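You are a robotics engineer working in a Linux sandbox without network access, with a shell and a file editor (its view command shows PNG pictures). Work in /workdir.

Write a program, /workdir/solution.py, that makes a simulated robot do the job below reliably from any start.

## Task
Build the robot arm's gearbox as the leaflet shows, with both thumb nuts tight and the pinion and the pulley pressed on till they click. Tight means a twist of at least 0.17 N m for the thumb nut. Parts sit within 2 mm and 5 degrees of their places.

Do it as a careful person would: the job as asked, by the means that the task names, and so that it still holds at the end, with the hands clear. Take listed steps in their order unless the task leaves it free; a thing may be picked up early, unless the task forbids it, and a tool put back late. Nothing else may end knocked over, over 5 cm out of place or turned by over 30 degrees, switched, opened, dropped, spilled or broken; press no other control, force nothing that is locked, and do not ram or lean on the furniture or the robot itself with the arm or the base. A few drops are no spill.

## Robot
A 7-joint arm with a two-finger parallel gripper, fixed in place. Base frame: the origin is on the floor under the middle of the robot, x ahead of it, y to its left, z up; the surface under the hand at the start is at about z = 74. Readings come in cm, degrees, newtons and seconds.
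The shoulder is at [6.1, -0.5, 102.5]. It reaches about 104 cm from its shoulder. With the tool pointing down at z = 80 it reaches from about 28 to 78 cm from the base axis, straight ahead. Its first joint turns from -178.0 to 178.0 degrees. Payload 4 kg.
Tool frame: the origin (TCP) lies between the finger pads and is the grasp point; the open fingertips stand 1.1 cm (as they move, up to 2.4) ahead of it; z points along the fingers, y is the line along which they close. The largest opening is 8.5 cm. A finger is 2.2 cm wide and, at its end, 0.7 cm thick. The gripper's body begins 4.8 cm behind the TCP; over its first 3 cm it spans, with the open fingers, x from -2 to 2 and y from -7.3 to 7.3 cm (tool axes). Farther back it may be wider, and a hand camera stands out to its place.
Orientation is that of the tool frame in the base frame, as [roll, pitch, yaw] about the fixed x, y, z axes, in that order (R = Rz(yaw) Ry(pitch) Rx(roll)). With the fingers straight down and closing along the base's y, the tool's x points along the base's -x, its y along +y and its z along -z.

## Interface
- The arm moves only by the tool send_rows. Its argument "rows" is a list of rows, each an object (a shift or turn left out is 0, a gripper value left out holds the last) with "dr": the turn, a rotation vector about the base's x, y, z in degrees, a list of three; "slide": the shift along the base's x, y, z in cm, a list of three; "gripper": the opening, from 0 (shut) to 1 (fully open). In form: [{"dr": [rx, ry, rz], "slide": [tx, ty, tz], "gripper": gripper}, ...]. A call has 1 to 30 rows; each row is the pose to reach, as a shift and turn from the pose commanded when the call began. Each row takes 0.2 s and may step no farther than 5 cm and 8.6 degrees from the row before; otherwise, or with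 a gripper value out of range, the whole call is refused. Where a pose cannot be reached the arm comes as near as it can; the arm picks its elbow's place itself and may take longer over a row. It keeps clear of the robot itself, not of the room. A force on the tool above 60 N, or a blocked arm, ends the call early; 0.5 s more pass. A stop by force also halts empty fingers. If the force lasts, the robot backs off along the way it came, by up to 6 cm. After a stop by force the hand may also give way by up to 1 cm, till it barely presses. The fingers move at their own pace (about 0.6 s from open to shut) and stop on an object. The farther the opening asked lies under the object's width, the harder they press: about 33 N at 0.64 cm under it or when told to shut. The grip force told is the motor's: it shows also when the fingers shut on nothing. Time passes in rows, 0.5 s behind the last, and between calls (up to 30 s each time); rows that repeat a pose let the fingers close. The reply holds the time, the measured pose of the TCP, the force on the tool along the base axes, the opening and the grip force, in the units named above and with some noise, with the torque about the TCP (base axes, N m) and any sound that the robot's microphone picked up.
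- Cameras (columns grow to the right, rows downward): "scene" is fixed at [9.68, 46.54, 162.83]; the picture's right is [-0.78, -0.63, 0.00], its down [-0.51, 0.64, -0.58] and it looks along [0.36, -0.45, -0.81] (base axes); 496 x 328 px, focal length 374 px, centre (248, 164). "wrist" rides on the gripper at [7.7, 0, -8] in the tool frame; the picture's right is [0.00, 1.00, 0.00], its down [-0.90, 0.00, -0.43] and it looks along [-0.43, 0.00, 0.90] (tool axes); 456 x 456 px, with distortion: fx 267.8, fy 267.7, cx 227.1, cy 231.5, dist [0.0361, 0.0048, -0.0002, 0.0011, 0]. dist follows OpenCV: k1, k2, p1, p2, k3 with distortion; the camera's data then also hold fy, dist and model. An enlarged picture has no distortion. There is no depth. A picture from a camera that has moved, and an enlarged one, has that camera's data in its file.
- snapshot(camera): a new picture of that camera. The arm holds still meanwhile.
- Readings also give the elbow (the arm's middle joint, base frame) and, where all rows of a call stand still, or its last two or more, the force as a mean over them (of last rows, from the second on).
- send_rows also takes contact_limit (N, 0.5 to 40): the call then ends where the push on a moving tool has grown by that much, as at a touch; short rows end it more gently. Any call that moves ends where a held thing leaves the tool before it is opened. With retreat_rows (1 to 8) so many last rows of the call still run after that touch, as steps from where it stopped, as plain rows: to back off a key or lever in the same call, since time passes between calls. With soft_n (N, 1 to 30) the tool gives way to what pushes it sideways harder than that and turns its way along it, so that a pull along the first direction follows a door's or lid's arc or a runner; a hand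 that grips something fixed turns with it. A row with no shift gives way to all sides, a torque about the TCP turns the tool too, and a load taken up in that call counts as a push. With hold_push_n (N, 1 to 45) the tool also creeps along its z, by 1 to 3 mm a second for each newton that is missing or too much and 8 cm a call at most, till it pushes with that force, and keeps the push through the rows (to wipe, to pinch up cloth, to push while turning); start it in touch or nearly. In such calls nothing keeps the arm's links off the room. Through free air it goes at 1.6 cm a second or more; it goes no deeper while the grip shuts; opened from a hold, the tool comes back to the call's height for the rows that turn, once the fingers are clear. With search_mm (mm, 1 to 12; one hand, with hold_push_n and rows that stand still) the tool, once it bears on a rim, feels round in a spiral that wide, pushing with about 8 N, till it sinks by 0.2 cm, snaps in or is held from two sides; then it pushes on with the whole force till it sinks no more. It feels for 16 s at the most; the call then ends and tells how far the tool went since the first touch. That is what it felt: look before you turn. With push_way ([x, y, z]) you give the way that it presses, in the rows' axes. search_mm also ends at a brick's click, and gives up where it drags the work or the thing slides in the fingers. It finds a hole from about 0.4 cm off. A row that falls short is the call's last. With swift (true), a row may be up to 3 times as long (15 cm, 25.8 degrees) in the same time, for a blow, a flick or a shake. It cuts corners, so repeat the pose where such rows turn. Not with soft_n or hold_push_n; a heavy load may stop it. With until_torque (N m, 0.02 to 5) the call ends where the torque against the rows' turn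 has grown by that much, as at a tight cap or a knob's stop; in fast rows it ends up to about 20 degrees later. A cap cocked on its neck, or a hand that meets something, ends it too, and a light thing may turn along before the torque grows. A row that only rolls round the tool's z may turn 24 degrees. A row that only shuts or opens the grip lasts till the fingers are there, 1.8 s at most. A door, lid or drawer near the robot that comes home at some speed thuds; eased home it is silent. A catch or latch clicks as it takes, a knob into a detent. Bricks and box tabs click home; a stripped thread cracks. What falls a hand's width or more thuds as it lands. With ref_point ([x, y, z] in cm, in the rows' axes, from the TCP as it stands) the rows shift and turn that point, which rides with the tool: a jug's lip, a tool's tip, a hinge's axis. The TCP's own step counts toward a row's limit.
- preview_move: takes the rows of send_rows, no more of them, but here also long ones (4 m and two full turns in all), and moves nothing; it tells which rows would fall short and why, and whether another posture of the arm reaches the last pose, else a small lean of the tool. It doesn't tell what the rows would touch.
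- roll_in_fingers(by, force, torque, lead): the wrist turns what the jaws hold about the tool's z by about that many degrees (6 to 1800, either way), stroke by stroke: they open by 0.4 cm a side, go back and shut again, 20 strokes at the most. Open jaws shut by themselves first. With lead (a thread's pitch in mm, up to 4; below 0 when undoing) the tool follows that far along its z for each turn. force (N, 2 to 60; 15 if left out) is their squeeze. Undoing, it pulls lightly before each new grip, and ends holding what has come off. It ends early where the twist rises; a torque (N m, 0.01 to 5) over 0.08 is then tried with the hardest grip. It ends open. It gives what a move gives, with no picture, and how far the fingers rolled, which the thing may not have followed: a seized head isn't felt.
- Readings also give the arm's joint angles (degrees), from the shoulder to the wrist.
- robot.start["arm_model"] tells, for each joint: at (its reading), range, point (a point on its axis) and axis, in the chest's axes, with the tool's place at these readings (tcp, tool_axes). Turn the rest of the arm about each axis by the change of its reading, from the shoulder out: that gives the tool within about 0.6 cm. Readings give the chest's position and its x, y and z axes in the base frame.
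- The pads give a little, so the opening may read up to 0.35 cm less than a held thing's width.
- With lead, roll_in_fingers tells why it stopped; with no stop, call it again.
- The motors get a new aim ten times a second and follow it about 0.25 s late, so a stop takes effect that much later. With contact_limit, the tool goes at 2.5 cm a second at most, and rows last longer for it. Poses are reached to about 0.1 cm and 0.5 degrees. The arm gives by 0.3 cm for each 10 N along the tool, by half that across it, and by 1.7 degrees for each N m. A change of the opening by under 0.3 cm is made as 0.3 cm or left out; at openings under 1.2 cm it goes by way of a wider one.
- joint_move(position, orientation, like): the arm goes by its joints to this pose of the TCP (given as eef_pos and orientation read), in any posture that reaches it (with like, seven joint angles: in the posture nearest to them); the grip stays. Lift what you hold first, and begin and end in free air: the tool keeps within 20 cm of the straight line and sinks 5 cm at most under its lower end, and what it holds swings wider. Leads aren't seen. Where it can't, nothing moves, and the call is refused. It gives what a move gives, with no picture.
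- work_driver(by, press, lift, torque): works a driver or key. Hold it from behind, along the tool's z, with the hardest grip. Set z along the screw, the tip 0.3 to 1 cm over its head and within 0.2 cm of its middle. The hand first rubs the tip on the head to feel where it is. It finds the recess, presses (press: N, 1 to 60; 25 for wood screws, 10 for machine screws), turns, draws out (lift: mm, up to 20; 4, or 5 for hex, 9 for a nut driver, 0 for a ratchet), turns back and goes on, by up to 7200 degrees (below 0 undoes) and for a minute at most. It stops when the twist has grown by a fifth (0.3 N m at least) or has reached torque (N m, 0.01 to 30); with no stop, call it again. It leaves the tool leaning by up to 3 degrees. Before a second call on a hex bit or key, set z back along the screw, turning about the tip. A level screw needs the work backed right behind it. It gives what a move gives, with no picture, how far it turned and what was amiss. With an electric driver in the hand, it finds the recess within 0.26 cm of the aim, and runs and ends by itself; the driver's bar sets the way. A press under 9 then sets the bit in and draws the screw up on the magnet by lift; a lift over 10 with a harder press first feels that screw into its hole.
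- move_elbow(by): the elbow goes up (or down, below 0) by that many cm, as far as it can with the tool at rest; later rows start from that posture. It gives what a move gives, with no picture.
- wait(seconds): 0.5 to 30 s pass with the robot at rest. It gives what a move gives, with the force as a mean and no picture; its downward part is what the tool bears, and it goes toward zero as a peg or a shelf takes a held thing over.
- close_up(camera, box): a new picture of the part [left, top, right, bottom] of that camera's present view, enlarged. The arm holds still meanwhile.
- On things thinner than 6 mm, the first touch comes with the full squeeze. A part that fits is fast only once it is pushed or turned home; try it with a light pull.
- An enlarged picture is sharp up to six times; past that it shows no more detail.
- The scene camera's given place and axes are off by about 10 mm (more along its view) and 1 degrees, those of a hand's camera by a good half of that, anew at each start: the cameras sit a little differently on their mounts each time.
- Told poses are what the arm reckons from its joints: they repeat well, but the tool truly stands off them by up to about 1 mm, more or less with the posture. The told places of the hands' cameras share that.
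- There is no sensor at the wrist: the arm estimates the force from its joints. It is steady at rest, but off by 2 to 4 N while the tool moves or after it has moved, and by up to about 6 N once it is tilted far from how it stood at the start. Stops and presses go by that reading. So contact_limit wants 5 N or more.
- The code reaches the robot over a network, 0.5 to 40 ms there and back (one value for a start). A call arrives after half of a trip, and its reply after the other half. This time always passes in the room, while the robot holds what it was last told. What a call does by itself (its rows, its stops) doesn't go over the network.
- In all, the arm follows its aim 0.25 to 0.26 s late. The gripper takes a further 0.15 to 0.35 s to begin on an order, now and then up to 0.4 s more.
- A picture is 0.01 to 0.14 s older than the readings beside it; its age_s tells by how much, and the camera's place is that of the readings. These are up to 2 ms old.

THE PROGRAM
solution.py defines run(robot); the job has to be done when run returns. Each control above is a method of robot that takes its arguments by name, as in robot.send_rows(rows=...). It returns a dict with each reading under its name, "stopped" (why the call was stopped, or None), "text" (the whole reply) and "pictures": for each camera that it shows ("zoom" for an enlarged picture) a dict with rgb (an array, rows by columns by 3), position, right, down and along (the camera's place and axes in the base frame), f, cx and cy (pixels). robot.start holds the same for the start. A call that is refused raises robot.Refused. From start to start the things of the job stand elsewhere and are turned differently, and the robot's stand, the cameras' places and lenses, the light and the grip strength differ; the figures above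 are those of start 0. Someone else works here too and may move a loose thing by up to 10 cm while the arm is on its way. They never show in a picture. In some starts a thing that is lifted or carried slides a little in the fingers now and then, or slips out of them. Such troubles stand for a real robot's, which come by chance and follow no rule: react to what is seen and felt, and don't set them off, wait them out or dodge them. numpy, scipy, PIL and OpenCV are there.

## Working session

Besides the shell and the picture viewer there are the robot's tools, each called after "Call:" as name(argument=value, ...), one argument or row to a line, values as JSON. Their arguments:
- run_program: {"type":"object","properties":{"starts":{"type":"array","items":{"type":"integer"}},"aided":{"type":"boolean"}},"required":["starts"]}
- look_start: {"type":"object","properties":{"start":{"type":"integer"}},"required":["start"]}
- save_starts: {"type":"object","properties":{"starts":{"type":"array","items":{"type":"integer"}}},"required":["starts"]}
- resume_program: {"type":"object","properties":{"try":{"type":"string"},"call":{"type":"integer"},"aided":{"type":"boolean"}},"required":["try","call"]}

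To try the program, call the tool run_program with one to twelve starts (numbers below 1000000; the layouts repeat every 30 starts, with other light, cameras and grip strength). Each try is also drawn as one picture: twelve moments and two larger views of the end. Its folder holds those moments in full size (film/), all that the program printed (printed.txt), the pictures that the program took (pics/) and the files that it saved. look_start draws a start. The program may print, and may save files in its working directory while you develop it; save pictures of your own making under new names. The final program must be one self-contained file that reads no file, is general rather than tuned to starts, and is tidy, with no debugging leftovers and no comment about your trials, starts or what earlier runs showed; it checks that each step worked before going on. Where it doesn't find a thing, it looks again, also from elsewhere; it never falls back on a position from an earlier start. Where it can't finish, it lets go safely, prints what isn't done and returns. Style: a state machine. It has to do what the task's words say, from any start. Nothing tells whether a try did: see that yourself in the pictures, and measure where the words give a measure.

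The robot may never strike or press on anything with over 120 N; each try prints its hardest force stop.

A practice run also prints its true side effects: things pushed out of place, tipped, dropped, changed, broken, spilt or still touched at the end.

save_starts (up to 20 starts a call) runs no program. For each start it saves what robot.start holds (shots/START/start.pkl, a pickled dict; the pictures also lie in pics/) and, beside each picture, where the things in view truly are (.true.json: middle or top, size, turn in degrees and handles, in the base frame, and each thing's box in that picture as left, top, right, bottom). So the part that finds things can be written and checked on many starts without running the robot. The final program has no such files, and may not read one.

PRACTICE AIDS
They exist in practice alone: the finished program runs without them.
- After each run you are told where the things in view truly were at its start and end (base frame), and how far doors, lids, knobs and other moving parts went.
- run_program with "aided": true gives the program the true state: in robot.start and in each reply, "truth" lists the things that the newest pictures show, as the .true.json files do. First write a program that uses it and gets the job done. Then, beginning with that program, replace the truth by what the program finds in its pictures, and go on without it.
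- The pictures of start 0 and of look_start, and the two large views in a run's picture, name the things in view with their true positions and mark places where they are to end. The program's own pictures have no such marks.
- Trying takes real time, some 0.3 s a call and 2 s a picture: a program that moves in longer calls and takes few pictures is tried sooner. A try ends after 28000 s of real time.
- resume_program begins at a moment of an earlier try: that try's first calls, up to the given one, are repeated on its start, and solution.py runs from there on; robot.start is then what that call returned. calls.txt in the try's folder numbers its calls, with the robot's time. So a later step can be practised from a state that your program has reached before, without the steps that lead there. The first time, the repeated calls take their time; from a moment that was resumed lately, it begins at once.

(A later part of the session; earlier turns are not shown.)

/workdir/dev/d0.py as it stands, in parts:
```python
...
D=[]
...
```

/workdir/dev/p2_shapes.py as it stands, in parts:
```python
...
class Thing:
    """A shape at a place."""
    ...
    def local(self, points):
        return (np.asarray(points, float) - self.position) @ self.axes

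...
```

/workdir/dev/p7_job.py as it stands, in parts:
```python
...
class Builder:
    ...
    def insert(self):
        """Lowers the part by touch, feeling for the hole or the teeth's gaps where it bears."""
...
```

```bash
cd /workdir/dev; cat p7_job.py
```

```text
# ---------------------------------------------------------------- the job

@dataclass
class Step:
    """A part of the leaflet. Heights are those of its foot over the frame's."""
    name: str
    kind: str
    x: float                # its place along the frame
    seat: float             # its height at home
    peg: str                # what it goes onto or into
    entry: float            # its height where it first meets that
    slide: float = 0.0      # the last bit that it slides by itself, where the fingers have no room
    meshes: str = None      # the gear whose small teeth it meets
    pressed: bool = False


STEPS = [
    Step("pinion", "pinion", MOTOR, BOSS, "shaft", MOTOR_TOP, pressed=True),
    Step("axle 1", "axle", AXLES[0], AXLE_FOOT, "hole", BOSS),
    Step("axle 2", "axle", AXLES[1], AXLE_FOOT, "hole", BOSS),
    Step("axle 3", "axle", AXLES[2], AXLE_FOOT, "hole", BOSS),
    Step("gear on axle 1", "double gear", AXLES[0], BOSS, "axle 1", AXLE_TOP, meshes="pinion"),
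    Step("spacer on axle 2", "short spacer", AXLES[1], BOSS, "axle 2", AXLE_TOP, slide=0.9),
    Step("spacer on axle 3", "long spacer", AXLES[2], BOSS, "axle 3", AXLE_TOP),
    Step("gear on axle 2", "double gear", AXLES[1], BOSS + 1.2, "axle 2", AXLE_TOP, meshes="gear on axle 1"),
    Step("spacer on axle 1", "short spacer", AXLES[0], BOSS + 2.3, "axle 1", AXLE_TOP),
    Step("output gear", "output gear", AXLES[2], BOSS + 2.4, "axle 3", AXLE_TOP, meshes="gear on axle 2"),
    Step("pillar 1", "pillar", STUDS[0], PLATE, "stud", STUD_TOP),
    Step("pillar 2", "pillar", STUDS[1], PLATE, "stud", STUD_TOP),
    Step("bridge", "bridge", 0.0, PLATE + 3.7, "frame", STUD_TOP),
    Step("thumb nut 1", "thumb nut", STUDS[0], PLATE + 4.7, "stud", STUD_TOP, slide=0.5),
    Step("thumb nut 2", "thumb nut", STUDS[1], PLATE + 4.7, "stud", STUD_TOP, slide=0.5),
    Step("bearing", "bearing", AXLES[2], PLATE + 4.2, "output gear", BOSS + 5.1),
    Step("pulley", "pulley", AXLES[2], BOSS + 5.2, "output gear", BOSS + 6.4, pressed=True),
]

# Lookouts over the table: azimuth, distance from the shoulder, and lean of the hand.
LOOKOUTS = [(-24, 36, 11), (6, 36, 11), (38, 36, 11), (48, 56, 23), (26, 56, 23), (4, 56, 23), (-18, 56, 23)]
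MORE_LOOKOUTS = [(-38, 50, 20), (-8, 46, 16), (16, 46, 16), (60, 42, 14), (64, 58, 26), (36, 62, 32), (-28, 62, 32)]
NUT_TORQUE = 0.25
FIRM_GRIP = (0.5, 0.5, 0.02, 0.2, 0.3, 10.0)
SINKING = (0, 0.1, 0.5, 0, 0, 10.0)


class Builder:
    """The state machine. Each state is a method that does its work and gives the next state."""

    def __init__(self, robot):
        self.robot, self.arm, self.room = robot, Arm(robot), Room()
        self.eyes = Eyes(robot, self.arm)
        self.gearbox, self.fitted = None, {}
        self.part = self.load = self.goal = self.missed_at = None
        self.setbacks = self.clicks = 0

    def run(self):
        state = self.survey
        while state:
            note("--", state.__name__, self.step.name if self.step else "")  # DBG
            try:
                state = state()
            except (Trouble, self.robot.Refused) as trouble:
                print(f"{self.step.name if self.step else 'end'}: {trouble}")
                note("TROUBLE", trouble, self.arm.stopped, truth_of(self))  # DBG
                self.setbacks += 1
                state = self.recover if self.setbacks <= 10 else self.give_up if self.setbacks <= 13 else None
        undone = [step.name for step in STEPS if step.name not in self.fitted]
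        print("Not done: " + ", ".join(undone) if undone else "The gearbox is built.")

    # ---- helpers

    @property
    def step(self):
        return STEPS[len(self.fitted)] if len(self.fitted) < len(STEPS) else None

    @property
    def opening(self):
        return GRIPS[self.step.kind][1] + JAW_ROOM

    @property
    def span(self):
        return 2 * SHAPES[self.step.kind].ball[1] + 1

    def holding(self):
        return self.load is not None and abs(self.arm.width - GRIPS[self.load.kind][1]) < 0.3

    def fit_to_insert(self):
        """Whether the part sits in the fingers so that it can go in."""
        straight = abs(upright_lean(self.load)) < 12 or self.step.kind == "axle"
        return straight and self.can_lay(0 if self.load.axes[0, 0] > 0 else 180)

    def held(self):
        return self.load.carried_by(Thing("fingers", self.arm.position, self.arm.axes, shape=Shape()))

    def go(self, stations, opening=None, height=0.0):
        """Goes to the first of the stations to which there is a way, or that high over it; gives it."""
        arm = self.arm
        for position, yaw, lean in stations:
            end = within_reach(position + height * UP, yaw, lean) if height else (position, yaw, lean)
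            route = self.room.route(arm.station, end, max(arm.width, opening or 0), self.load)
            if route:
                if not arm.swing(route, opening):
                    raise Trouble("the hand was stopped on its way")
                return position, yaw, lean
        raise Trouble("the hand has no way to its place")

    def set_gearbox(self, pose):
        self.room.forget(self.gearbox)
        self.gearbox = Thing("frame", pose.position, pose.axes, pose.score,
                             Assembly([Thing("frame", np.zeros(3)), *self.fitted.values()]))
        self.room.things.append(self.gearbox)

    def work_yaw(self):
        """The hand's yaw over the gearbox: the fingers close across it."""
        around = azimuth(self.gearbox.world([self.step.x, 0, 0]))
        return around + wrap(self.gearbox.yaw - around, 180)

    def can_lay(self, yaw):
        """Whether the wrist can turn a part that is held at this yaw to it into line with the gearbox."""
        return self.step.kind != "bridge" or abs(wrap(self.gearbox.yaw + yaw - azimuth(self.gearbox.position))) < 148

    def grasps(self, part):
        return self.room.grasps(part, lambda yaw: self.can_lay(yaw - part.yaw))

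    def look_from(self, lookout):
        around, out, lean = lookout
        self.go([(at_height(SHOULDER + out * heading(around), TABLE + 36), around, lean)],
                None if self.load else FULL_OPENING)
        view = self.eyes.snapshot()
        if self.load:
            view.blind |= view.cover([self.held()], 4)
        return view

    def views_of(self, point, span):
        """Enlarged pictures of a point from three sides."""
        eyes, stands, views = self.eyes, [], []
        for way, lean in itertools.product(range(-150, 151, 30), (0, 20, 40)):
            axes = hand_axes(azimuth(point) + way, lean)
            eye = point - 25 * axes @ eyes.tilt[:, 2]
            hidden = any(thing.shape.hides(thing.local([point + 0.5 * UP]), thing.local(eye))[0]
                         for thing in self.room.having("frame", "leaflet"))
            stands.append((eye, 20 * hidden + abs(way) / 100, (eye - axes @ eyes.place, azimuth(point) + way, lean)))
        for _ in range(3):
            others = [view.eye for view in views] or [point]
            stands.sort(key=lambda stand: stand[1] - min(12, *(apart(stand[0], other) for other in others)))
            self.go([station for _, _, station in stands], FULL_OPENING)
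            views.append(eyes.zoom(point, span))
        return views

    def find_large_things(self, views):
        """Looks for the bridge and for the rack with its axles, as far as they are still wanted."""
        room = self.room
        for kind, top in (("bridge", 1.0), ("rack", 1.8)):
            if kind in self.fitted:
                continue
            others = [thing for thing in room.having("frame", "leaflet", "bridge") if thing.kind != kind]
            thing = find_flat(views, Thing(kind, np.zeros(3)), top, others)
            note(kind, thing.position, thing.yaw, thing.score)  # DBG
            if thing.score > 0.3:
                room.forget(*room.having(kind))
                room.things.append(thing)
                if kind == "rack" and "axle 3" not in self.fitted:
                    room.forget(*room.having("axle"))
                    room.things += [Thing("axle", thing.world([x, 0, RACK_FLOOR])) for x in RACK_SLOTS]

    def take_stock(self, view, least=1.8):
        """Looks closely at all that stands out in a view from here and is not known yet."""
        room = self.room
        known = [thing for thing in room.things if thing.kind != "unknown"]
        for point, width, strength in find_spots(view, known):
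            if strength < least or not view.shows(view.project(point), 12):
                continue
            if any(apart(thing.middle, point) < RADII[thing.kind] + 0.8 for thing in room.having(*LOOKS)):
                continue
            close = self.eyes.zoom(point, 9.0) if width < 7 else None
            thing = identify(close, point) if close else None
            if close: sketch("spot", close, [thing])  # DBG
            if thing and any(apart(other.middle, thing.middle) < 1.0 for other in room.having(*LOOKS)):
                continue
            if not thing and strength > 2.5 and width > 1.2 and apart(point, SHOULDER) > 34:
                thing = Thing("unknown", at_height(point, TABLE), shape=Shape().drum(0.55 * width, 0, min(width, 12)))
            if thing:
                room.forget(*[other for other in room.having("unknown") if apart(other.position, thing.position) < 2.5])
                room.things.append(thing)

    def see_load(self, screens=()):
        """Fits the held part in a picture, for it may have slid. Gives it and the fingers."""
        view = self.eyes.zoom(self.held().middle, self.span + 1)
        hand = self.eyes.hand(view, self.arm.width)
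        screens, level = [hand, *screens], hand_axes(self.arm.yaw)
        expected = self.load.carried_by(hand)
        sunk = match(view, [expected.moved(-UP * depth) for depth in np.arange(-0.8, 1.6, 0.08)], 0.02, screens)
        held, sunk = (refine([view], guess, SINKING, level, screens) for guess in (expected, sunk))
        note("load", self.load.position, self.load.score, "firm", held.position - expected.position, held.score,  # DBG
             "sunk", sunk.position - expected.position, sunk.score)  # DBG
        if sunk.score > 1.12 * held.score:
            held = sunk
        if held.score < 0.72 * self.load.score:
            pads = hand.world([0, 0, tip_reach(self.arm.width) - 0.5])
            askew = match(view, [guess.moved(-UP * depth, hand.axes[:, 1] * pitch, pads)
                                 for guess in (expected, held) for depth in (-0.4, 0, 0.4, 0.8)
                                 for pitch in range(-24, 25, 4)], 0.6, screens)
            for _ in range(2):
                askew = refine([view], askew, (1, 0.3, 0.1, 0.5, 8, 10), level, screens)
            note("askew", askew.position - expected.position, askew.tilt, askew.score)  # DBG
            if askew.score > 1.2 * held.score:
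                held = askew
        if np.linalg.norm(held.position - expected.position) > 0.15: note("SLID", held.position, truth_of(self))  # DBG
        sketch("held", view, [held], screens)  # DBG
        self.load = held.relative_to(hand)
        return held, hand

    def see_gearbox(self, view, screens):
        box = match(view, [self.gearbox], 0.6, screens)
        box = refine([view], box, (0.5, 0.5, 0, 0, 0, 0.15), screens=screens)
        note("box", self.gearbox.local(box.position), box.yaw - self.gearbox.yaw, box.score)  # DBG
        return box

    def over_seat(self):
        """How high the held part stands over its seat."""
        return self.held().position[2] - self.goal.position[2]

    # ---- states

    def survey(self):
        arm, room = self.arm, self.room
        around, out, lean = LOOKOUTS[0]
        arm.unfold(at_height(SHOULDER + out * heading(around), TABLE + 36), around, lean)
        lookouts = LOOKOUTS + (MORE_LOOKOUTS if self.setbacks else [])
        views = [self.look_from(lookout) for lookout in lookouts]
        frame = find_frame(views)
        note("frame", frame and (frame.position, frame.yaw, frame.score))  # DBG
        room.things = [frame] if frame else []
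        frame = frame and self.eyes.calibrate(frame, room)
        if not frame:
            raise Trouble("the frame was not found")
        for view in views:
            view.remount(self.eyes.mount)
        room.things = find_leaflets(views)
        self.set_gearbox(frame)
        self.find_large_things(views)
        for lookout in lookouts:
            self.take_stock(self.look_from(lookout))
        note("STOCK", [(t.kind, t.position[:2].round(1).tolist()) for t in room.things])  # DBG
        return self.fetch

    def fetch(self):
        """Goes over the step's part and makes sure where it stands."""
        parts = self.room.having(self.step.kind)
        if not parts:
            return self.search
        part = min(parts, key=lambda thing: apart(thing.position, self.gearbox.position))
        self.go(self.grasps(part), self.opening, HEIGHTS[part.kind] + 4)
        view = self.eyes.zoom(part.middle, self.span + 2)
        screens = [self.eyes.hand(view, self.arm.width), *self.room.having("rack")]
        self.part = locate(view, part, 1.2, screens)
        sketch("look", view, [self.part], screens)  # DBG
        merit = self.part.score / 0.7 if part.kind == "bridge" else likeness(view, self.part)
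        note("look", self.part.position - part.position, self.part.score, merit, "lean", self.arm.lean)  # DBG
        self.room.forget(part)
        if merit < 0.55:
            self.missed_at = None if part.kind == "axle" and len(parts) > 1 else part.position
            raise Trouble(f"the {part.kind} is not where it was")
        self.room.things.append(self.part)
        return self.pick

    def search(self):
        """Looks for the step's part where it went missing, and then all over the table."""
        kind, near, self.missed_at = self.step.kind, self.missed_at, None
        lookouts = LOOKOUTS + MORE_LOOKOUTS
        if near is not None:
            lookouts = [(azimuth(near) + aside, np.clip(apart(near, SHOULDER) - 4, 34, 60), 16)
                        for aside in (0, 20, -20)] + lookouts
        before = self.room.having(kind)
        for count, lookout in enumerate(lookouts):
            view = self.look_from(lookout)
            if kind in ("bridge", "axle"):
                self.find_large_things([view])
            self.take_stock(view, 1.8 if count < 3 else 1.3)
            if any(thing not in before for thing in self.room.having(kind)) or (before and count >= 2):
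                return self.fetch
        self.setbacks += 4
        raise Trouble(f"the {kind} is nowhere to be seen")

    def pick(self):
        arm, part = self.arm, self.part
        position, yaw, lean = self.go(self.grasps(part), self.opening, HEIGHTS[part.kind] - GRIPS[part.kind][0] + 0.8)
        if not arm.line(position, hand_axes(yaw, lean), step=0.4, contact_limit=10):
            raise Trouble(f"the fingers met something at the {part.kind}")
        arm.grip(0)
        if abs(arm.width - GRIPS[part.kind][1]) > 0.2:
            self.room.forget(part)
            self.missed_at = part.position
            raise Trouble(f"the fingers missed the {part.kind}")
        view = self.eyes.zoom(part.middle, self.span + 1)
        hand = self.eyes.hand(view, arm.width)
        screens = [hand, *self.room.having("rack")]
        held = part.moved(-hand.axes[:, 1] * hand.local(part.middle)[1])
        held = refine([view], match(view, spins(held), 0.15, screens), FIRM_GRIP, hand.axes, screens)
        sketch("grip", view, [held], screens)  # DBG
        self.load = held.relative_to(hand)
        note("grip", arm.width, self.load.position, held.score)  # DBG
        self.room.forget(part)
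        arm.rise(3.0 if part.position[2] < TABLE + 1 else CARRY_HEIGHT - part.position[2])
        return self.aim

    def set_down(self):
        """Stands the held part on a free place, for a better grip."""
        arm = self.arm
        self.go(self.room.free_stands(self.load, arm.position), height=2.0)
        self.see_load()
        self.go(self.room.free_stands(self.load, self.held().position), height=0.6)
        arm.line(arm.aim - 1.2 * UP, step=0.15, contact_limit=6)
        part = self.held()
        self.room.things.append(Thing(part.kind, at_height(part.position, TABLE), turn(UP * part.yaw)))
        self.let_go()
        return self.fetch if self.setbacks <= 10 else self.give_up

    def let_go(self):
        self.arm.grip(self.opening)
        self.load = None
        self.arm.rise(HEIGHTS[self.step.kind] - GRIPS[self.step.kind][0] + 1.5, 0.5)

    def aim(self):
        """Carries the part over the gearbox and measures it and its peg from one stand."""
        arm, step = self.arm, self.step
        if not self.fit_to_insert():
            return self.set_down
        yaw, x = self.work_yaw(), step.x
        aside = -heading(yaw) * max(RADII[step.kind] + 0.9 - (CARRY_HEIGHT - TABLE - step.entry) / 2, 0)
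        if step.kind == "bridge":
            yaw = self.gearbox.yaw + (0 if self.load.axes[0, 0] > 0 else 180)
            aside, x = 4.2 * heading(yaw + 90), STUDS[1] * np.sign(self.load.axes[0, 0])
        lean = upright_lean(self.load)
        foot = at_height(self.gearbox.world([step.x, 0, 0]) + aside, CARRY_HEIGHT)
        self.go([(foot - hand_axes(yaw, lean) @ self.load.position, yaw, lean)])
        held, hand = self.see_load()
        if not self.fit_to_insert():
            return self.set_down
        view = self.eyes.zoom(self.gearbox.world([x, 0, step.entry]), 12 if step.kind == "bridge" else 7)
        box = peg = self.see_gearbox(view, [hand, held])
        sketch("peg", view, [box], [hand, held])  # DBG
        if box.score < 0.22:
            return self.find_gearbox
        if step.peg != "frame":
            expected = self.fitted.get(step.peg) or Thing(step.peg, [x, 0, step.entry])
            others = [thing.carried_by(box) for thing in self.fitted.values() if thing is not expected]
            peg = refine([view], expected.carried_by(box), (0.1, 0.1, 0, 0, 0, 0), screens=[hand, held, *others])
            note("peg", box.local(peg.position) - expected.position, peg.score)  # DBG
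        self.set_gearbox(box)
        spin = 0.0
        if step.meshes:
            mate = self.fitted[step.meshes].yaw / TOOTH_PITCH["pinion"]
            spin = wrap(box.yaw + 180 + (0.5 - mate) * TOOTH_PITCH[step.kind] - held.yaw, TOOTH_PITCH[step.kind])
        elif step.kind == "bridge":
            spin = wrap(box.yaw - held.yaw)
        self.goal = Thing(step.kind, at_height(peg.position, box.position[2] + step.seat) + arm.position - hand.position,
                          turn(UP * (held.yaw + spin)))
        return self.insert

    def find_gearbox(self):
        """Finds the gearbox anew after it has been moved."""
        views = [self.look_from(lookout) for lookout in LOOKOUTS[:3]]
        box = find_flat(views, self.gearbox, PLATE, self.room.having("leaflet"))
        if box.score > 0.25:
            self.set_gearbox(box.moved([0, 0, self.gearbox.position[2] - box.position[2]]))
        raise Trouble("the gearbox was not where it had been")

    def insert(self):
        """Lowers the part by touch, feeling for the hole or the teeth's gaps where it bears."""
        arm, step, goal = self.arm, self.step, self.goal
        yaw, lean = arm.yaw + wrap(goal.yaw - self.held().yaw), upright_lean(self.load)
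        axes, offset = hand_axes(yaw, lean if abs(lean) > 1.5 else 0.0), np.zeros(3)
        for height in (CARRY_HEIGHT - goal.position[2], step.entry - step.seat + 1.0, step.entry - step.seat + 0.4):
            foot = goal.position + height * UP
            if not arm.line(foot - axes @ self.load.position + offset, axes, step=1.0, contact_limit=12):
                raise Trouble(f"the {step.kind} met something on its way down")
            offset += 0.6 * at_height(foot - self.held().position, 0)
        self.clicks = arm.clicks
        for attempt, twist in enumerate((0, 5, -10, 13, -16)):
            overrun = 0.3 if step.slide == 0 or step.kind == "thumb nut" else 0.0
            arm.line(arm.aim - (self.over_seat() - step.slide + overrun) * UP, step=0.15, contact_limit=6)
            note("insert", self.held().position - goal.position, arm.force, bool(arm.stopped))  # DBG
            if not self.holding():
                raise Trouble(f"the {step.kind} slipped out")
            if self.over_seat() < step.slide + (0.15 if step.meshes or attempt == 0 else 0.3):
                break
            if step.meshes and self.over_seat() < 1.6:
                arm.line(arm.aim + 0.2 * UP, turn(UP * (twist or 2)) @ arm.aim_axes)
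            elif attempt < 2:
                arm.push(16 if step.pressed else 10, search_mm=3)
                tell("search", arm); note("   ", self.held().position - goal.position)  # DBG
                if self.over_seat() < step.slide + 0.3:
                    break
        if self.over_seat() > (0.6 if step.pressed else step.slide + 0.3):
            self.see_load([self.gearbox])
        if self.over_seat() > (0.6 if step.pressed else step.slide + 0.3):
            raise Trouble(f"the {step.kind} does not go home")
        if step.pressed and arm.clicks == self.clicks:
            arm.push(18)
            tell("push", arm); note("   ", self.held().position - goal.position)  # DBG
        self.part = Thing(step.kind, self.gearbox.world([step.x, 0, step.seat]), turn(UP * self.held().yaw))
        if step.kind == "thumb nut":
            arm.grip(self.opening)
            self.load = None
            return self.tighten
        self.let_go()
        return self.press if step.pressed and arm.clicks == self.clicks else self.check

    def press(self):
        """Presses the part home with the shut fingertips."""
        arm, top = self.arm, self.goal.position + HEIGHTS[self.step.kind] * UP
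        arm.line(top + (tip_reach(0) + 1.5) * UP, hand_axes(arm.yaw))
        arm.grip(0)
        arm.line(arm.aim - 2.0 * UP, step=0.15, contact_limit=6)
        for force in (25, 35, 45):
            if arm.clicks == self.clicks:
                arm.push(force, 14)
                tell("press", arm); note("   ", arm.position - top - tip_reach(0) * UP)  # DBG
        arm.rise(3.5, 0.5)
        return self.check

    def tighten(self):
        """Runs the nut down its thread till the twist is reached."""
        arm = self.arm
        seated = self.goal.position + (GRIPS["thumb nut"][0] + tip_reach(GRIPS["thumb nut"][1])) * UP
        for _ in range(6):
            arm.line(at_height(seated, max(arm.position[2], seated[2])), hand_axes(arm.yaw))
            arm.read(self.robot.roll_in_fingers(by=1800, force=15, torque=NUT_TORQUE, lead=1.0))
            arm.trust_readings()
            tell("roll", arm); note("   ", arm.position - seated)  # DBG
            if arm.stopped and "torque" in arm.stopped:
                break
        self.let_go()
        return self.check

    def check(self):
        """Looks whether the part sits at home."""
        step, placed = self.step, self.part
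        yaw = self.work_yaw()
        self.go([(at_height(placed.position, CARRY_HEIGHT + 2.5) + aside * heading(yaw + 90), yaw, 0)
                 for aside in (3.5, -3.5)], FULL_OPENING)
        view = self.eyes.zoom(placed.middle, self.span + 3)
        hand = self.eyes.hand(view, self.arm.width)
        box = self.see_gearbox(view, [hand, placed])
        placed = Thing(step.kind, box.world([step.x, 0, step.seat]), placed.axes)
        fits = []
        for heights in ([0.0], np.arange(0.25, 2, 0.125)):
            seen = match(view, [guess.moved(UP * z) for guess in spins(placed) for z in heights], 0.03, [hand, box])
            fits.append(refine([view], seen, (0.02, 0.02, 1, 1, 1, 10), screens=[hand, box],
                               prior=placed.moved(twist=UP * wrap(seen.yaw - placed.yaw))))
        note("fits", [(round(t.position[2] - placed.position[2], 2), round(t.score, 2)) for t in fits])  # DBG
        seen = phase_small_teeth(view, fits[int(fits[1].score > 1.25 * fits[0].score)], [hand, box])
        sketch("check", view, [seen], [hand, box])  # DBG
        merit = seen.score / 0.7 if step.kind == "bridge" else likeness(view, seen)
        proud = seen.position[2] - placed.position[2]
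        note("check", proud, seen.tilt, seen.score, merit, truth_of(self))  # DBG
        if merit < 0.5:
            self.missed_at = placed.position
            raise Trouble(f"the {step.kind} is not at its place")
        if proud > 0.35:
            self.room.things.append(seen)
            raise Trouble(f"the {step.kind} stands proud")
        self.fitted[step.name] = Thing(step.kind, [step.x, 0, step.seat], turn(UP * (seen.yaw - box.yaw)))
        self.set_gearbox(box)
        self.setbacks = 0
        return self.fetch if self.step else self.withdraw

    def recover(self):
        """Gets the hand into free air and takes the step up again."""
        arm = self.arm
        arm.trust_readings()
        if self.gearbox is None:
            return self.survey
        if self.load is not None and not self.holding():
            self.missed_at, self.load = arm.position, None
        if self.load is None and self.step and arm.width < self.opening - 0.3:
            arm.grip(self.opening)
        low = self.held().position[2] if self.load else arm.position[2] - tip_reach(arm.width)
        if low < CARRY_HEIGHT - 1:
            arm.rise(CARRY_HEIGHT - low if apart(arm.position, SHOULDER) < 64 else 3.0)
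        if not self.step:
            return self.withdraw
        return self.aim if self.load else self.fetch if self.missed_at is None else self.search

    def give_up(self):
        return self.set_down if self.holding() else self.withdraw

    def withdraw(self):
        self.load = None
        around = azimuth(self.arm.position)
        self.go([(at_height(SHOULDER + 40 * heading(around), TABLE + 34), around, 0)])


def run(robot):
    robot = Spy(robot)  # DBG
    try: return Builder(robot).run()  # DBG
    except Exception: return note(traceback.format_exc()), print('CRASH')  # DBG
    Builder(robot).run()
```

```bash
cd /workdir/dev; cat dbg.py ed.py tl.py d0.py x3.py x2.py sk.py
```

```text
# ---- DBG
import os, time, traceback
np.set_printoptions(precision=2, suppress=True, linewidth=200)
_LOG = open('log.txt', 'w') if not globals().get('OFFLINE') else None
_CALLS = [0]
TRUTH = {}
def note(*a):
    s = ' '.join(('%.2f' % x) if isinstance(x, (float, np.floating)) else str(x) for x in a)
    if _LOG: _LOG.write('[%d] %s\n' % (_CALLS[0], s)); _LOG.flush()
    else: print(s)
def sketch(tag, view, things, screens=()):
    if not _LOG: return
    im = np.clip(255 * (view.rgb / 255.) ** 0.8, 0, 255).astype(np.uint8).copy()
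    for t in things:
        if t is None: continue
        for u in view.project(t.edges(view.eye, screens)[0]):
            if abs(u).max() < 3000: cv2.circle(im, (int(round(u[0])), int(round(u[1]))), 1, (255, 0, 255), -1)
    cv2.imwrite('s%03d_%s.jpg' % (_CALLS[0], tag.replace(' ', '_')), im[:, :, ::-1])
class Spy:
    def __init__(self, robot):
        self._r = robot; self.start = robot.start; self.Refused = robot.Refused; self._truth(robot.start)
        self._f = open('replies.txt', 'w')
    def _truth(self, r):
        self.truth = r.get('truth') or []
        for t in self.truth: TRUTH[(t['name'], tuple(t['centre']))] = t
    def __getattr__(self, name):
        f = getattr(self._r, name)
        def call(**k):
            _CALLS[0] += 1
            r = f(**k); self._truth(r)
            short = {a: (b if a != 'rows' else (len(b), {c: np.round(d, 2).tolist() for c, d in b[-1].items()})) for a, b in k.items()}
            lines = [l for l in r['text'].split('\n') if not l.startswith(('chest', 'elbow'))]
            self._f.write('[%d] %s %s\n    %s\n' % (_CALLS[0], name, short, ' | '.join(lines))); self._f.flush()
            return r
        return call
KIND = {'motor pinion': 'pinion', 'steel axle': 'axle', 'ball bearing': 'bearing', 'belt pulley': 'pulley', 'gearbox frame': 'frame', 'gearbox bridge': 'bridge', 'axle rack': 'rack'}
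def tell(tag, arm):
    t = arm.reply['text']; extra = [l for l in t.split('\n') if not l.startswith(('clock','eef','orient','force','mean','moment','width','finger_f','joint','elbow','chest'))]
    note(tag, arm.position, 'F', arm.force, 'M', arm.reply['moment'], 'w', arm.width, extra)
def truth_of(job):
    if not job.step: return ''
    out = []
    for t in job.robot.truth:
        if KIND.get(t['name'], t['name']) == job.step.kind:
            c = np.array(t['centre'])
            out.append((t['centre'], t['tilt']) + ((job.gearbox.local(c).round(1).tolist(),) if job.gearbox is not None and apart(c, job.gearbox.position) < 13 else ()))
    return 'T ' + str(out)
def sub(f,a,b,n=1):
    s=open(f).read(); assert s.count(a)>=1,(f,a)
    if n==1: assert s.count(a)==1,(f,a,s.count(a))
    open(f,'w').write(s.replace(a,b))
def between(f,a,b,new):
    s=open(f).read(); assert s.count(a)==1,(f,a,s.count(a)); i=s.index(a); j=s.index(b,i) if b else len(s)
    open(f,'w').write(s[:i]+new+s[j:])
import sys,glob,pickle,time,json; sys.path.insert(0,'/workdir/dev')
from mont import mont,save,picfile
OFFLINE=True
for _f in sorted(glob.glob('/workdir/dev/p[0-9]_*.py'))+['/workdir/dev/dbg.py']: exec(compile(open(_f).read(),_f,'exec'))
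np.set_printoptions(precision=3,suppress=True,linewidth=200)
def draw(view,things,screens=(),g=0.75,up=1):
    im=np.clip(255*(view.rgb/255.)**g,0,255).astype(np.uint8).copy()
    if up!=1: im=cv2.resize(im,None,fx=up,fy=up,interpolation=cv2.INTER_CUBIC)
    for t in things:
        if t is None: continue
        for u in (view.project(t.edges(view.eye,screens)[0])+.5)*up-.5:
            if abs(u).max()<3000: cv2.circle(im,(int(round(u[0])),int(round(u[1]))),1 if up==1 else 0,(255,0,255),-1)
    return im
def loadpic(run,n):
    f=picfile(run,n)
    p=json.load(open(f[:-4]+'.json')); p['rgb']=cv2.imread(f)[:,:,::-1].copy(); return p
from tl import *
D=[]
for r in ('016_start9','016_start11','016_start13'):
    for d in pickle.load(open(f'/workdir/runs/{r}/drops.pkl','rb')): d['run']=r; D.append(d)
if __name__=='__main__':
    print(len(D))
    S=[(i,d) for i,d in enumerate(D) if d['t']['tilt']>5 or d['t']['foot_top_z'][0]>74.3]
    save('a',mont([d['views'][0]['rgb'] for i,d in S[:28]],7,215,[f"{i} {d['kind'][:9]} {d['t']['tilt']}" for i,d in S[:28]]))

# ---- experiment: natural resting poses of dropped parts
import pickle
def run(robot):
    robot = Spy(robot); b = Builder(robot); arm = b.arm; out = []
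    rng = np.random.default_rng(int(abs(robot.start['eef_pos'][0]) * 100))
    b.survey()
    global STEPS
    steps = list(STEPS); seen = set()
    for step in steps:
        STEPS = [step]
        try:
            parts = [t for t in b.room.having(step.kind)]
            if not parts: continue
            if b.fetch() != b.pick: continue
            b.pick()
            yaw, lean = b.work_yaw(), arm.lean
            end = (at_height(b.gearbox.world([step.x, 0, 0]), CARRY_HEIGHT) - hand_axes(yaw, lean) @ b.load.position, yaw, lean)
            route = b.room.route(arm.station, end, arm.width, b.load)
            if not route: route = [(arm.aim + 8 * UP, arm.yaw, arm.lean)]
            poses, start = [], arm.station
            for e in route:
                if np.linalg.norm(e[0] - start[0]) > .5:
                    poses += arc(start, e); start = (e[0], azimuth(e[0]) + wrap(e[1] - azimuth(e[0])), e[2])
            k = int(rng.integers(1, len(poses))) if len(poses) > 1 else 0
            poses = poses[:k + 4][:30]
            rows = [dict(slide=(p - arm.aim).tolist(), dr=turn_vector(a @ arm.aim_axes.T).tolist(), **({'gripper': min(1, (arm.width + 2) / 8.5)} if i >= k - 2 else {})) for i, (p, a) in enumerate(poses)]
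            arm.read(robot.send_rows(rows=rows)); arm.trust_readings(); b.load = None
            at = poses[min(k, len(poses) - 1)][0]
            robot.wait(seconds=3)
            known = [t.middle for t in b.room.having(step.kind)] + [o['t']['centre'] for o in out if o['kind'] == step.kind]
            t = None
            for aside in (0, 25, -25):
                b.look_from((azimuth(at) + aside, np.clip(apart(at, SHOULDER) - 4, 34, 58), 16))
                c = [t for t in robot.truth if KIND.get(t['name'], t['name']) == step.kind and all(np.linalg.norm(np.array(t['centre']) - p) > 1.0 for p in known)]
                if c: t = min(c, key=lambda t: apart(t['centre'], at)); break
            note('DROP', step.kind, at, t and (t['centre'], t['tilt'], t['yaw'], b.gearbox.local(t['centre']).round(1)))
            if not t: continue
            p = np.array(t['centre']) + rng.normal(0, .3, 3)
            views = b.views_of(p, 2 * SHAPES[step.kind].ball[1] + 5)
            c = [u for u in robot.truth if u['name'] == t['name']]
            if c: t = min(c, key=lambda u: apart(u['centre'], t['centre']))
            out.append(dict(kind=step.kind, t=t, truth=robot.truth, calls=_CALLS[0], mount=b.eyes.mount, box=(b.gearbox.position, b.gearbox.axes),
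                            views=[dict(rgb=v.rgb, f=v.focal[0], cx=v.centre[0], cy=v.centre[1], position=v.told_eye, right=v.told_axes[:, 0], down=v.told_axes[:, 1], along=v.told_axes[:, 2]) for v in views]))
            r = SHAPES[step.kind].ball[1]
            b.room.things.append(Thing('unknown', at_height(t['centre'], TABLE), shape=Shape().drum(min(r, 3), 0, t['foot_top_z'][1] - TABLE)))
            pickle.dump(out, open('drops.pkl', 'wb'))
        except (Trouble, robot.Refused) as e:
            note('TROUBLE', step.kind, e); arm.trust_readings(); arm.grip(8.5); b.load = None; arm.rise(3)
        except Exception:
            note(traceback.format_exc()); break
def run(robot):
    robot = Spy(robot)
    robot.start = dict(robot.start, pictures=robot.snapshot(camera='wrist')['pictures'])
    job = Job(robot); job.eyes.mount = np.array([0.51, -0.1, 0.2, -0.23, -0.22, 0.32])
    for s in STEPS[:14]:
        if s.name != 'gear 2': job.fitted[s.name] = Thing(s.kind, [s.x, 0, s.seat])
    job.gearbox = Thing('frame', [52.66, 3.08, 74.05], turn([0, 0, -89.95]))
    job.room.things = [job.gearbox, Thing('thumb nut', [58, -33.1, 74]), Thing('bearing', [50.9, 42.2, 74]), Thing('pulley', [71.5, 21.7, 74])]
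    job.set_gearbox(job.gearbox)
    try:
        for step in STEPS[14:]: job.do(step)
    except Exception: note(traceback.format_exc()); print('crash')
import sys,glob,cv2
from mont import *
run=sys.argv[1]; size=int(sys.argv[2]); ims=[];lab=[]
for n in sys.argv[3:]:
    f=sorted(glob.glob(f'/workdir/runs/{run}/s{int(n):03d}_*.jpg')) if n[0]!='r' else []
    f=f or [picfile(run,int(n.lstrip('r')))]
    for x in f: ims.append(cv2.imread(x)[:,:,::-1]); lab.append(x.split('/')[-1][:-4] if x[-3:]=='jpg' else n)
save('a',mont(ims,min(len(ims),max(1,1500//size)),size,lab))
```

```bash
cd /workdir/runs; ls | tail -30; for d in 015_*; do echo == $d; grep -E "^\[[0-9]+\] check" $d/log.txt | awk '{printf "%s/%s/%s ", $3,$5,$6}'; echo; done; for d in 015_*; do echo == $d; grep -E "^\[[0-9]+\] box" $d/log.txt | awk '{printf "%s ", $NF}'; echo; done
```

```text
004_start0
005_start0
006_start0
007_start15
008_start10
008_start15
008_start17
008_start4
008_start8
008_start9
009_start0
010_start0
011_start0
012_start0
013_start0
014_start15
014_start2
014_start4
015_start1
015_start15
015_start2
015_start3
015_start4
015_start5
015_start6
015_start7
016_start11
016_start13
016_start17
016_start9
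== 015_start1
0.04/0.41/0.91 0.04/0.55/0.83 -0.02/0.59/0.91 0.00/0.60/0.93 0.00/0.42/1.04 0.06/0.81/1.03 -0.05/0.77/1.05 -0.12/0.39/0.97 -0.02/0.76/0.90 0.07/0.35/0.88 -0.12/0.69/0.86 -0.11/0.63/0.79 0.00/0.68/0.97 -0.04/0.45/0.75 0.01/0.43/0.72 -0.06/0.81/0.35 
== 015_start15
0.03/0.42/0.93 0.00/0.63/1.01 0.02/0.59/0.89 0.02/0.59/0.90 -0.05/0.42/1.05 0.07/0.72/0.93 -0.01/0.72/0.98 0.07/0.40/0.99 0.01/0.70/0.90 -0.01/0.33/0.83 -0.01/0.57/0.71 -0.10/0.63/0.79 0.02/0.63/0.90 -0.10/0.42/0.69 -0.08/0.45/0.74 -0.04/0.79/0.42 
== 015_start2
0.04/0.42/0.93 -0.06/0.70/0.97 -0.08/0.71/0.98 -0.03/0.67/0.91 -0.01/0.41/1.02 0.02/0.71/0.91 -0.03/0.74/1.01 -0.08/0.44/1.11 -0.10/0.63/0.65 -0.01/0.37/0.92 -0.06/0.67/0.83 -0.09/0.71/0.89 0.02/0.63/0.91 -0.02/0.49/0.82 -0.01/0.48/0.79 -0.06/0.83/0.90 0.06/0.70/1.00 
== 015_start3
0.04/0.38/0.86 -0.02/0.84/0.93 -0.00/0.85/0.93 -0.03/0.83/0.93 -0.02/0.41/1.02 0.04/0.75/0.97 -0.01/0.81/1.10 0.08/0.38/0.94 0.02/0.74/0.93 -0.06/0.37/0.92 -0.06/0.78/0.98 -0.07/0.77/0.96 
== 015_start4
0.01/0.45/0.99 -0.01/0.63/1.01 -0.00/0.70/1.13 -0.01/0.73/1.15 -0.02/0.45/1.13 0.02/0.84/1.07 -0.05/0.80/1.09 0.03/0.39/0.98 -0.02/0.83/1.00 -0.09/0.41/1.02 -0.08/0.84/1.05 0.08/0.64/0.80 -0.04/0.73/1.04 -0.04/0.41/0.68 0.03/0.43/0.71 -0.04/0.84/0.77 0.11/0.75/1.07 
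== 015_start5
0.05/0.40/0.88 -0.03/0.69/1.03 -0.05/0.68/0.96 -0.02/0.68/0.97 0.03/0.41/1.02 -0.02/0.76/0.97 -0.06/0.76/1.05 0.05/0.42/1.04 -0.01/0.74/0.95 -0.04/0.37/0.93 -0.11/0.76/0.94 -0.10/0.72/0.90 -0.00/0.65/0.92 0.02/0.46/0.77 -0.02/0.45/0.76 -0.07/0.82/0.61 0.07/0.70/1.00 
== 015_start6

== 015_start7
0.04/0.43/0.97 0.03/0.89/1.01 0.02/0.89/1.00 0.01/0.88/1.00 0.01/0.46/1.15 0.01/0.74/0.95 -0.03/0.79/1.08 0.02/0.46/1.14 -0.02/0.72/0.93 0.00/0.42/1.05 -0.09/0.80/1.01 -0.02/0.72/0.90 -0.03/0.76/1.08 -0.05/0.47/0.79 -0.02/0.48/0.81 -0.06/0.84/0.64 0.08/0.72/1.03 
== 015_start1
0.72 0.71 0.67 0.63 0.75 0.62 0.73 0.67 0.53 0.60 0.53 0.54 0.61 0.61 0.49 0.45 0.37 0.38 0.46 0.46 0.45 0.50 0.49 0.51 0.39 0.60 0.60 0.52 0.56 0.48 0.52 0.37 
== 015_start15
0.65 0.61 0.65 0.52 0.70 0.66 0.69 0.65 0.61 0.45 0.44 0.46 0.65 0.65 0.46 0.47 0.32 0.33 0.50 0.45 0.40 0.40 0.56 0.49 0.35 0.45 0.53 0.56 0.72 0.57 0.55 0.57 
== 015_start2
0.72 0.61 0.69 0.59 0.75 0.66 0.76 0.71 0.63 0.53 0.58 0.59 0.70 0.67 0.51 0.46 0.29 0.26 0.50 0.46 0.45 0.41 0.61 0.49 0.38 0.48 0.46 0.42 0.64 0.68 0.53 0.51 0.57 0.48 
== 015_start3
0.77 0.79 0.74 0.70 0.84 0.81 0.84 0.78 0.67 0.64 0.64 0.62 0.82 0.80 0.56 0.58 0.43 0.27 0.56 0.61 0.48 0.55 0.64 0.55 
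== 015_start4
0.74 0.70 0.69 0.63 0.85 0.61 0.83 0.68 0.60 0.62 0.50 0.65 0.69 0.58 0.47 0.56 0.48 0.49 0.48 0.50 0.76 0.62 0.47 0.42 0.44 0.57 0.66 0.60 0.48 0.59 0.56 0.55 0.66 0.58 
== 015_start5
0.72 0.65 0.69 0.56 0.79 0.68 0.76 0.71 0.66 0.51 0.58 0.62 0.72 0.67 0.58 0.49 0.36 0.37 0.49 0.51 0.47 0.43 0.61 0.46 0.39 0.60 0.43 0.53 0.69 0.69 0.56 0.48 0.56 0.47 
== 015_start6

== 015_start7
0.77 0.77 0.77 0.67 0.83 0.80 0.77 0.79 0.68 0.60 0.68 0.69 0.79 0.81 0.53 0.66 0.43 0.41 0.56 0.60 0.51 0.53 0.52 0.54 0.48 0.64 0.53 0.59 0.48 0.42 0.51 0.44 0.50 0.54 
```

```bash
cd /workdir/runs; for d in 015_*; do echo == $d; grep -E "TROUBLE|SLID" $d/log.txt | cut -c1-220 | head -14; done; grep -h "out of reach\|approached" 01[56]_*/replies.txt | cut -c1-400 | head -5
```

```text
== 015_start1
[141] TROUBLE the fingers missed the double gear None T [([78.4, 30.4, 75.1], 0), ([71.6, 28.7, 75.1], 0)]
[398] TROUBLE the bearing is not at its place None T [([52.5, -6.6, 84.9], 0, [4.6, 0.0, 10.9])]
[458] TROUBLE the bearing is nowhere to be seen None T [([52.5, -6.6, 84.9], 0, [4.6, 0.0, 10.9])]
[512] TROUBLE the bearing is nowhere to be seen None T [([52.5, -6.6, 84.9], 0, [4.6, 0.0, 10.9])]
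== 015_start15
[410] TROUBLE the bearing is not at its place None T [([40.6, 7.6, 84.9], 0, [4.6, -0.0, 10.9])]
[459] TROUBLE the bearing is nowhere to be seen None T [([40.6, 7.6, 84.9], 0, [4.6, -0.0, 10.9])]
[503] TROUBLE the bearing is nowhere to be seen None T [([40.6, 7.6, 84.9], 0, [4.6, -0.0, 10.9])]
== 015_start2
[248] TROUBLE the short spacer is not where it was None T [([42.2, 35.2, 80.9], 0, [1.2, -0.0, 6.9]), ([73.2, 16.3, 74.6], 0)]
[405] TROUBLE the hand was stopped on its way stopped in row 11: the held thing left the tool; the commanded pose is now the measured one T [([33.2, 51.2, 75.4], 36)]
[417] TROUBLE the hand was stopped on its way stopped in row 10: the held thing left the tool; the commanded pose is now the measured one T [([37.9, 41.0, 75.2], 25, [6.4, -5.7, 1.2])]
[443] SLID [37.65 35.28 87.82] T [([37.7, 35.3, 88.3], 0, [5.8, 0.0, 14.3])]
== 015_start3
[223] SLID [57.43  9.96 88.33] T [([57.4, 15.2, 81.4], 0, [-2.3, -0.1, 7.4]), ([57.4, 10.0, 89.4], 0, [2.9, -0.0, 15.4])]
[306] TROUBLE the hand has no way to its place None T [([77.1, 25.5, 74.5], 0)]
[306] TROUBLE the hand has no way to its place None T [([77.1, 25.5, 74.5], 0)]
[306] TROUBLE the hand has no way to its place None T [([77.1, 25.5, 74.5], 0)]
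[306] TROUBLE the hand has no way to its place None T [([77.1, 25.5, 74.5], 0)]
[306] TROUBLE the hand has no way to its place None T [([77.1, 25.5, 74.5], 0)]
[306] TROUBLE the hand has no way to its place None T [([77.1, 25.5, 74.5], 0)]
[306] TROUBLE the hand has no way to its place None T [([77.1, 25.5, 74.5], 0)]
[306] TROUBLE the hand has no way to its place None T [([77.1, 25.5, 74.5], 0)]
[306] TROUBLE the hand has no way to its place None T [([77.1, 25.5, 74.5], 0)]
[306] TROUBLE the hand has no way to its place None T [([77.1, 25.5, 74.5], 0)]
[306] TROUBLE the hand has no way to its place None T [([77.1, 25.5, 74.5], 0)]
== 015_start4
[76] TROUBLE the fingers missed the pinion None T [([79.0, 26.4, 74.7], 0)]
== 015_start5
== 015_start6
[74] TROUBLE the hand was stopped on its way stopped in row 10: the held thing left the tool; the commanded pose is now the measured one T [([58.2, 38.2, 75.3], 79)]
[153] TROUBLE the pinion is nowhere to be seen None T [([60.8, 31.0, 75.1], 90)]
[214] TROUBLE the pinion is nowhere to be seen None T [([60.8, 31.0, 75.1], 90)]
== 015_start7
    clock: 206.3 | eef_pos: [52.68, 27.88, 89.84] | orientation: [179.8, -27.8, -15.5] | force: [-1.2, 1.3, 0.2] | moment: [-0.1, 0.0, 0.2] | width: 8.53 | finger_force: 0.0 | joint angles: [82.1, 90.4, 121.5, 101.1, 94.2, -93.2, -175.6] | out of reach, approached as far as the arm can: row 8 (row 8: joint 7 at its end (1 is at the shoulder); short by 0.8 cm and 7.0 degrees) | joints allow a turn 
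    clock: 227.8 | eef_pos: [64.0, 10.14, 89.42] | orientation: [-180.0, -25.5, -32.2] | force: [-0.8, -1.0, -0.4] | moment: [0.23, -0.01, 0.31] | width: 8.53 | finger_force: 0.2 | joint angles: [56.8, 87.7, 117.3, 92.6, 91.8, -91.7, -175.4] | out of reach, approached as far as the arm can: row 7 (row 7: joint 7 at its end (1 is at the shoulder); short by 0.6 cm and 5.0 degrees) | joints allow a t
    clock: 271.6 | eef_pos: [65.4, 22.87, 100.42] | orientation: [179.6, -8.4, -5.7] | force: [-0.8, -0.4, 0.2] | moment: [0.23, -0.04, 0.21] | width: 8.53 | finger_force: 0.0 | joint angles: [48.4, 69.1, 109.8, 53.6, 96.1, -109.4, -175.3] | out of reach, approached as far as the arm can: row 5 (row 5: joint 7 at its end (1 is at the shoulder); short by 2.1 cm and 6.0 degrees) | joints allow a tur
    clock: 273.1 | eef_pos: [65.3, 22.86, 100.94] | orientation: [179.6, -8.4, -5.1] | force: [-0.7, 1.3, -0.9] | moment: [0.06, -0.02, 0.15] | width: 8.53 | finger_force: 0.0 | joint angles: [48.3, 68.6, 109.8, 53.2, 96.3, -109.8, -175.0] | out of reach, approached as far as the arm can: row 1 (row 1: joint 7 at its end (1 is at the shoulder); short by 0.6 cm and 0.0 degrees) | joints allow a tur
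    clock: 295.5 | eef_pos: [42.61, 12.59, 89.58] | orientation: [-180.0, -36.1, -42.8] | force: [-0.2, 1.6, -2.0] | moment: [-0.06, -0.21, 0.16] | width: 8.53 | finger_force: 0.1 | joint angles: [71.5, 111.5, 153.0, 124.0, 104.6, -117.3, -175.3] | out of reach, approached as far as the arm can: row 10 (row 10: joint 6, 7 at its end (1 is at the shoulder); short by 0.9 cm and 7.0 degrees) | joints
```

```bash
cd /workdir/dev; python d0.py; python - <<'E'
import sys; sys.path.insert(0,'/workdir/dev')
from d0 import *
for i,d in enumerate(D):
    box=Thing('frame',*d['box'])
    t=d['t']; print(i,d['run'][-2:],d['kind'],t['centre'],'tilt',t['tilt'],'yaw',t['yaw'],t['foot_top_z'],box.local(t['centre']).round(1))
print(D[0]['t'])
E
```

```text
37
0 t9 pinion [48.4, 41.5, 74.7] tilt 0 yaw -36.0 [74.0, 75.4] [-28.4  -4.2   0.7]
1 t9 axle [50.9, -1.3, 76.9] tilt 0 yaw -36.0 [74.0, 79.8] [14.4 -1.7  2.9]
2 t9 axle [48.9, -10.6, 77.3] tilt 0 yaw -78.0 [74.4, 80.2] [23.7 -3.7  3.3]
3 t9 axle [56.0, -9.2, 74.4] tilt 90 yaw -82.0 [73.9, 75.0] [22.3  3.4  0.4]
4 t9 double gear [39.4, 11.9, 75.1] tilt 0 yaw 122.0 [74.0, 76.3] [  1.2 -13.2   1.1]
5 t9 short spacer [43.6, 8.2, 74.7] tilt 90 yaw 126.0 [74.0, 75.3] [ 4.9 -9.   0.7]
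6 t9 long spacer [58.6, 7.2, 74.7] tilt 90 yaw -126.0 [73.8, 75.5] [5.9 6.  0.7]
7 t9 double gear [62.7, 17.3, 76.1] tilt 0 yaw 133.0 [75.0, 77.3] [-4.2 10.1  2.1]
8 t9 short spacer [41.4, -6.6, 74.6] tilt 0 yaw 175.0 [74.0, 75.2] [ 19.7 -11.2   0.6]
9 t9 output gear [68.0, 48.9, 75.6] tilt 123 yaw 34.0 [72.1, 79.0] [-35.8  15.4   1.6]
10 t9 pillar [66.3, -1.1, 75.8] tilt 0 yaw 24.0 [74.0, 77.7] [14.2 13.7  1.8]
11 t9 pillar [73.5, 6.8, 75.8] tilt 0 yaw -2.0 [74.0, 77.7] [ 6.3 20.9  1.8]
12 t9 thumb nut [81.4, -12.9, 74.7] tilt 180 yaw -35.0 [74.0, 75.4] [26.  28.8  0.7]
13 t9 bearing [66.2, 39.9, 74.5] tilt 0 yaw -4.0 [74.0, 75.0] [-26.8  13.6   0.5]
14 11 pinion [47.8, 21.9, 75.1] tilt 90 yaw -104.0 [73.5, 76.7] [-5.1  7.8  1.1]
15 11 axle [49.5, 5.7, 74.4] tilt 90 yaw 105.0 [73.8, 75.0] [ 2.  -6.8  0.4]
16 11 axle [42.9, -3.3, 74.4] tilt 90 yaw 160.0 [73.8, 75.0] [ -1.2 -17.5   0.4]
17 11 axle [49.0, 6.9, 74.4] tilt 90 yaw -78.0 [73.9, 74.9] [ 1.1 -5.9  0.4]
18 11 long spacer [57.5, 9.3, 80.9] tilt 90 yaw -132.0 [79.9, 81.8] [ 8.3 -0.8  6.9]
19 11 short spacer [47.1, 7.6, 74.7] tilt 90 yaw 102.0 [74.0, 75.3] [-0.9 -5.9  0.7]
20 11 pillar [64.8, 23.6, 74.8] tilt 90 yaw 161.0 [73.8, 75.9] [10.4 15.2  0.8]
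21 11 thumb nut [42.8, 8.6, 74.7] tilt 0 yaw -54.0 [74.0, 75.4] [-5.3 -6.4  0.7]
22 13 pinion [57.8, 9.4, 74.7] tilt 180 yaw 55.0 [74.0, 75.4] [-8.3  5.8  0.7]
23 13 axle [55.6, -12.9, 74.4] tilt 90 yaw 30.0 [74.0, 74.8] [14.1  5.1  0.4]
24 13 axle [52.0, -6.4, 83.1] tilt 0 yaw -29.0 [80.2, 86.0] [7.8 1.  9.1]
25 13 axle [61.8, -8.8, 74.4] tilt 90 yaw 25.0 [73.9, 74.9] [ 9.6 11.   0.4]
26 13 double gear [71.4, 10.8, 75.1] tilt 0 yaw -92.0 [74.0, 76.3] [-10.6  19.3   1.1]
27 13 short spacer [68.9, 4.1, 74.6] tilt 0 yaw 87.0 [74.0, 75.2] [-3.7 17.2  0.6]
28 13 long spacer [47.0, -14.9, 74.7] tilt 90 yaw -30.0 [73.7, 75.6] [16.7 -3.4  0.7]
29 13 double gear [65.5, -0.3, 75.1] tilt 0 yaw 55.0 [74.0, 76.3] [ 0.9 14.1  1.1]
30 13 short spacer [54.1, -3.3, 80.8] tilt 0 yaw -118.0 [80.2, 81.4] [4.6 2.9 6.8]
31 13 output gear [80.2, 4.5, 76.0] tilt 0 yaw -169.0 [74.0, 78.0] [-4.9 28.5  2. ]
32 13 pillar [76.3, -14.4, 74.8] tilt 90 yaw 178.0 [73.7, 76.0] [14.2 25.8  0.8]
33 13 pillar [79.9, -16.4, 74.8] tilt 90 yaw 159.0 [73.7, 76.0] [16.  29.5  0.8]
34 13 bridge [62.1, -1.4, 77.7] tilt 21 yaw 44.0 [74.0, 81.5] [ 2.2 10.8  3.7]
35 13 thumb nut [68.8, -28.9, 74.7] tilt 0 yaw -179.0 [74.0, 75.4] [29.2 19.3  0.7]
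36 13 bearing [52.7, -0.2, 80.8] tilt 2 yaw -142.0 [80.2, 81.4] [1.6 1.3 6.8]
{'name': 'motor pinion', 'centre': [48.4, 41.5, 74.7], 'size': [2.4, 2.3, 1.4], 'yaw': -36.0, 'tilt': 0, 'foot_top_z': [74.0, 75.4]}
```

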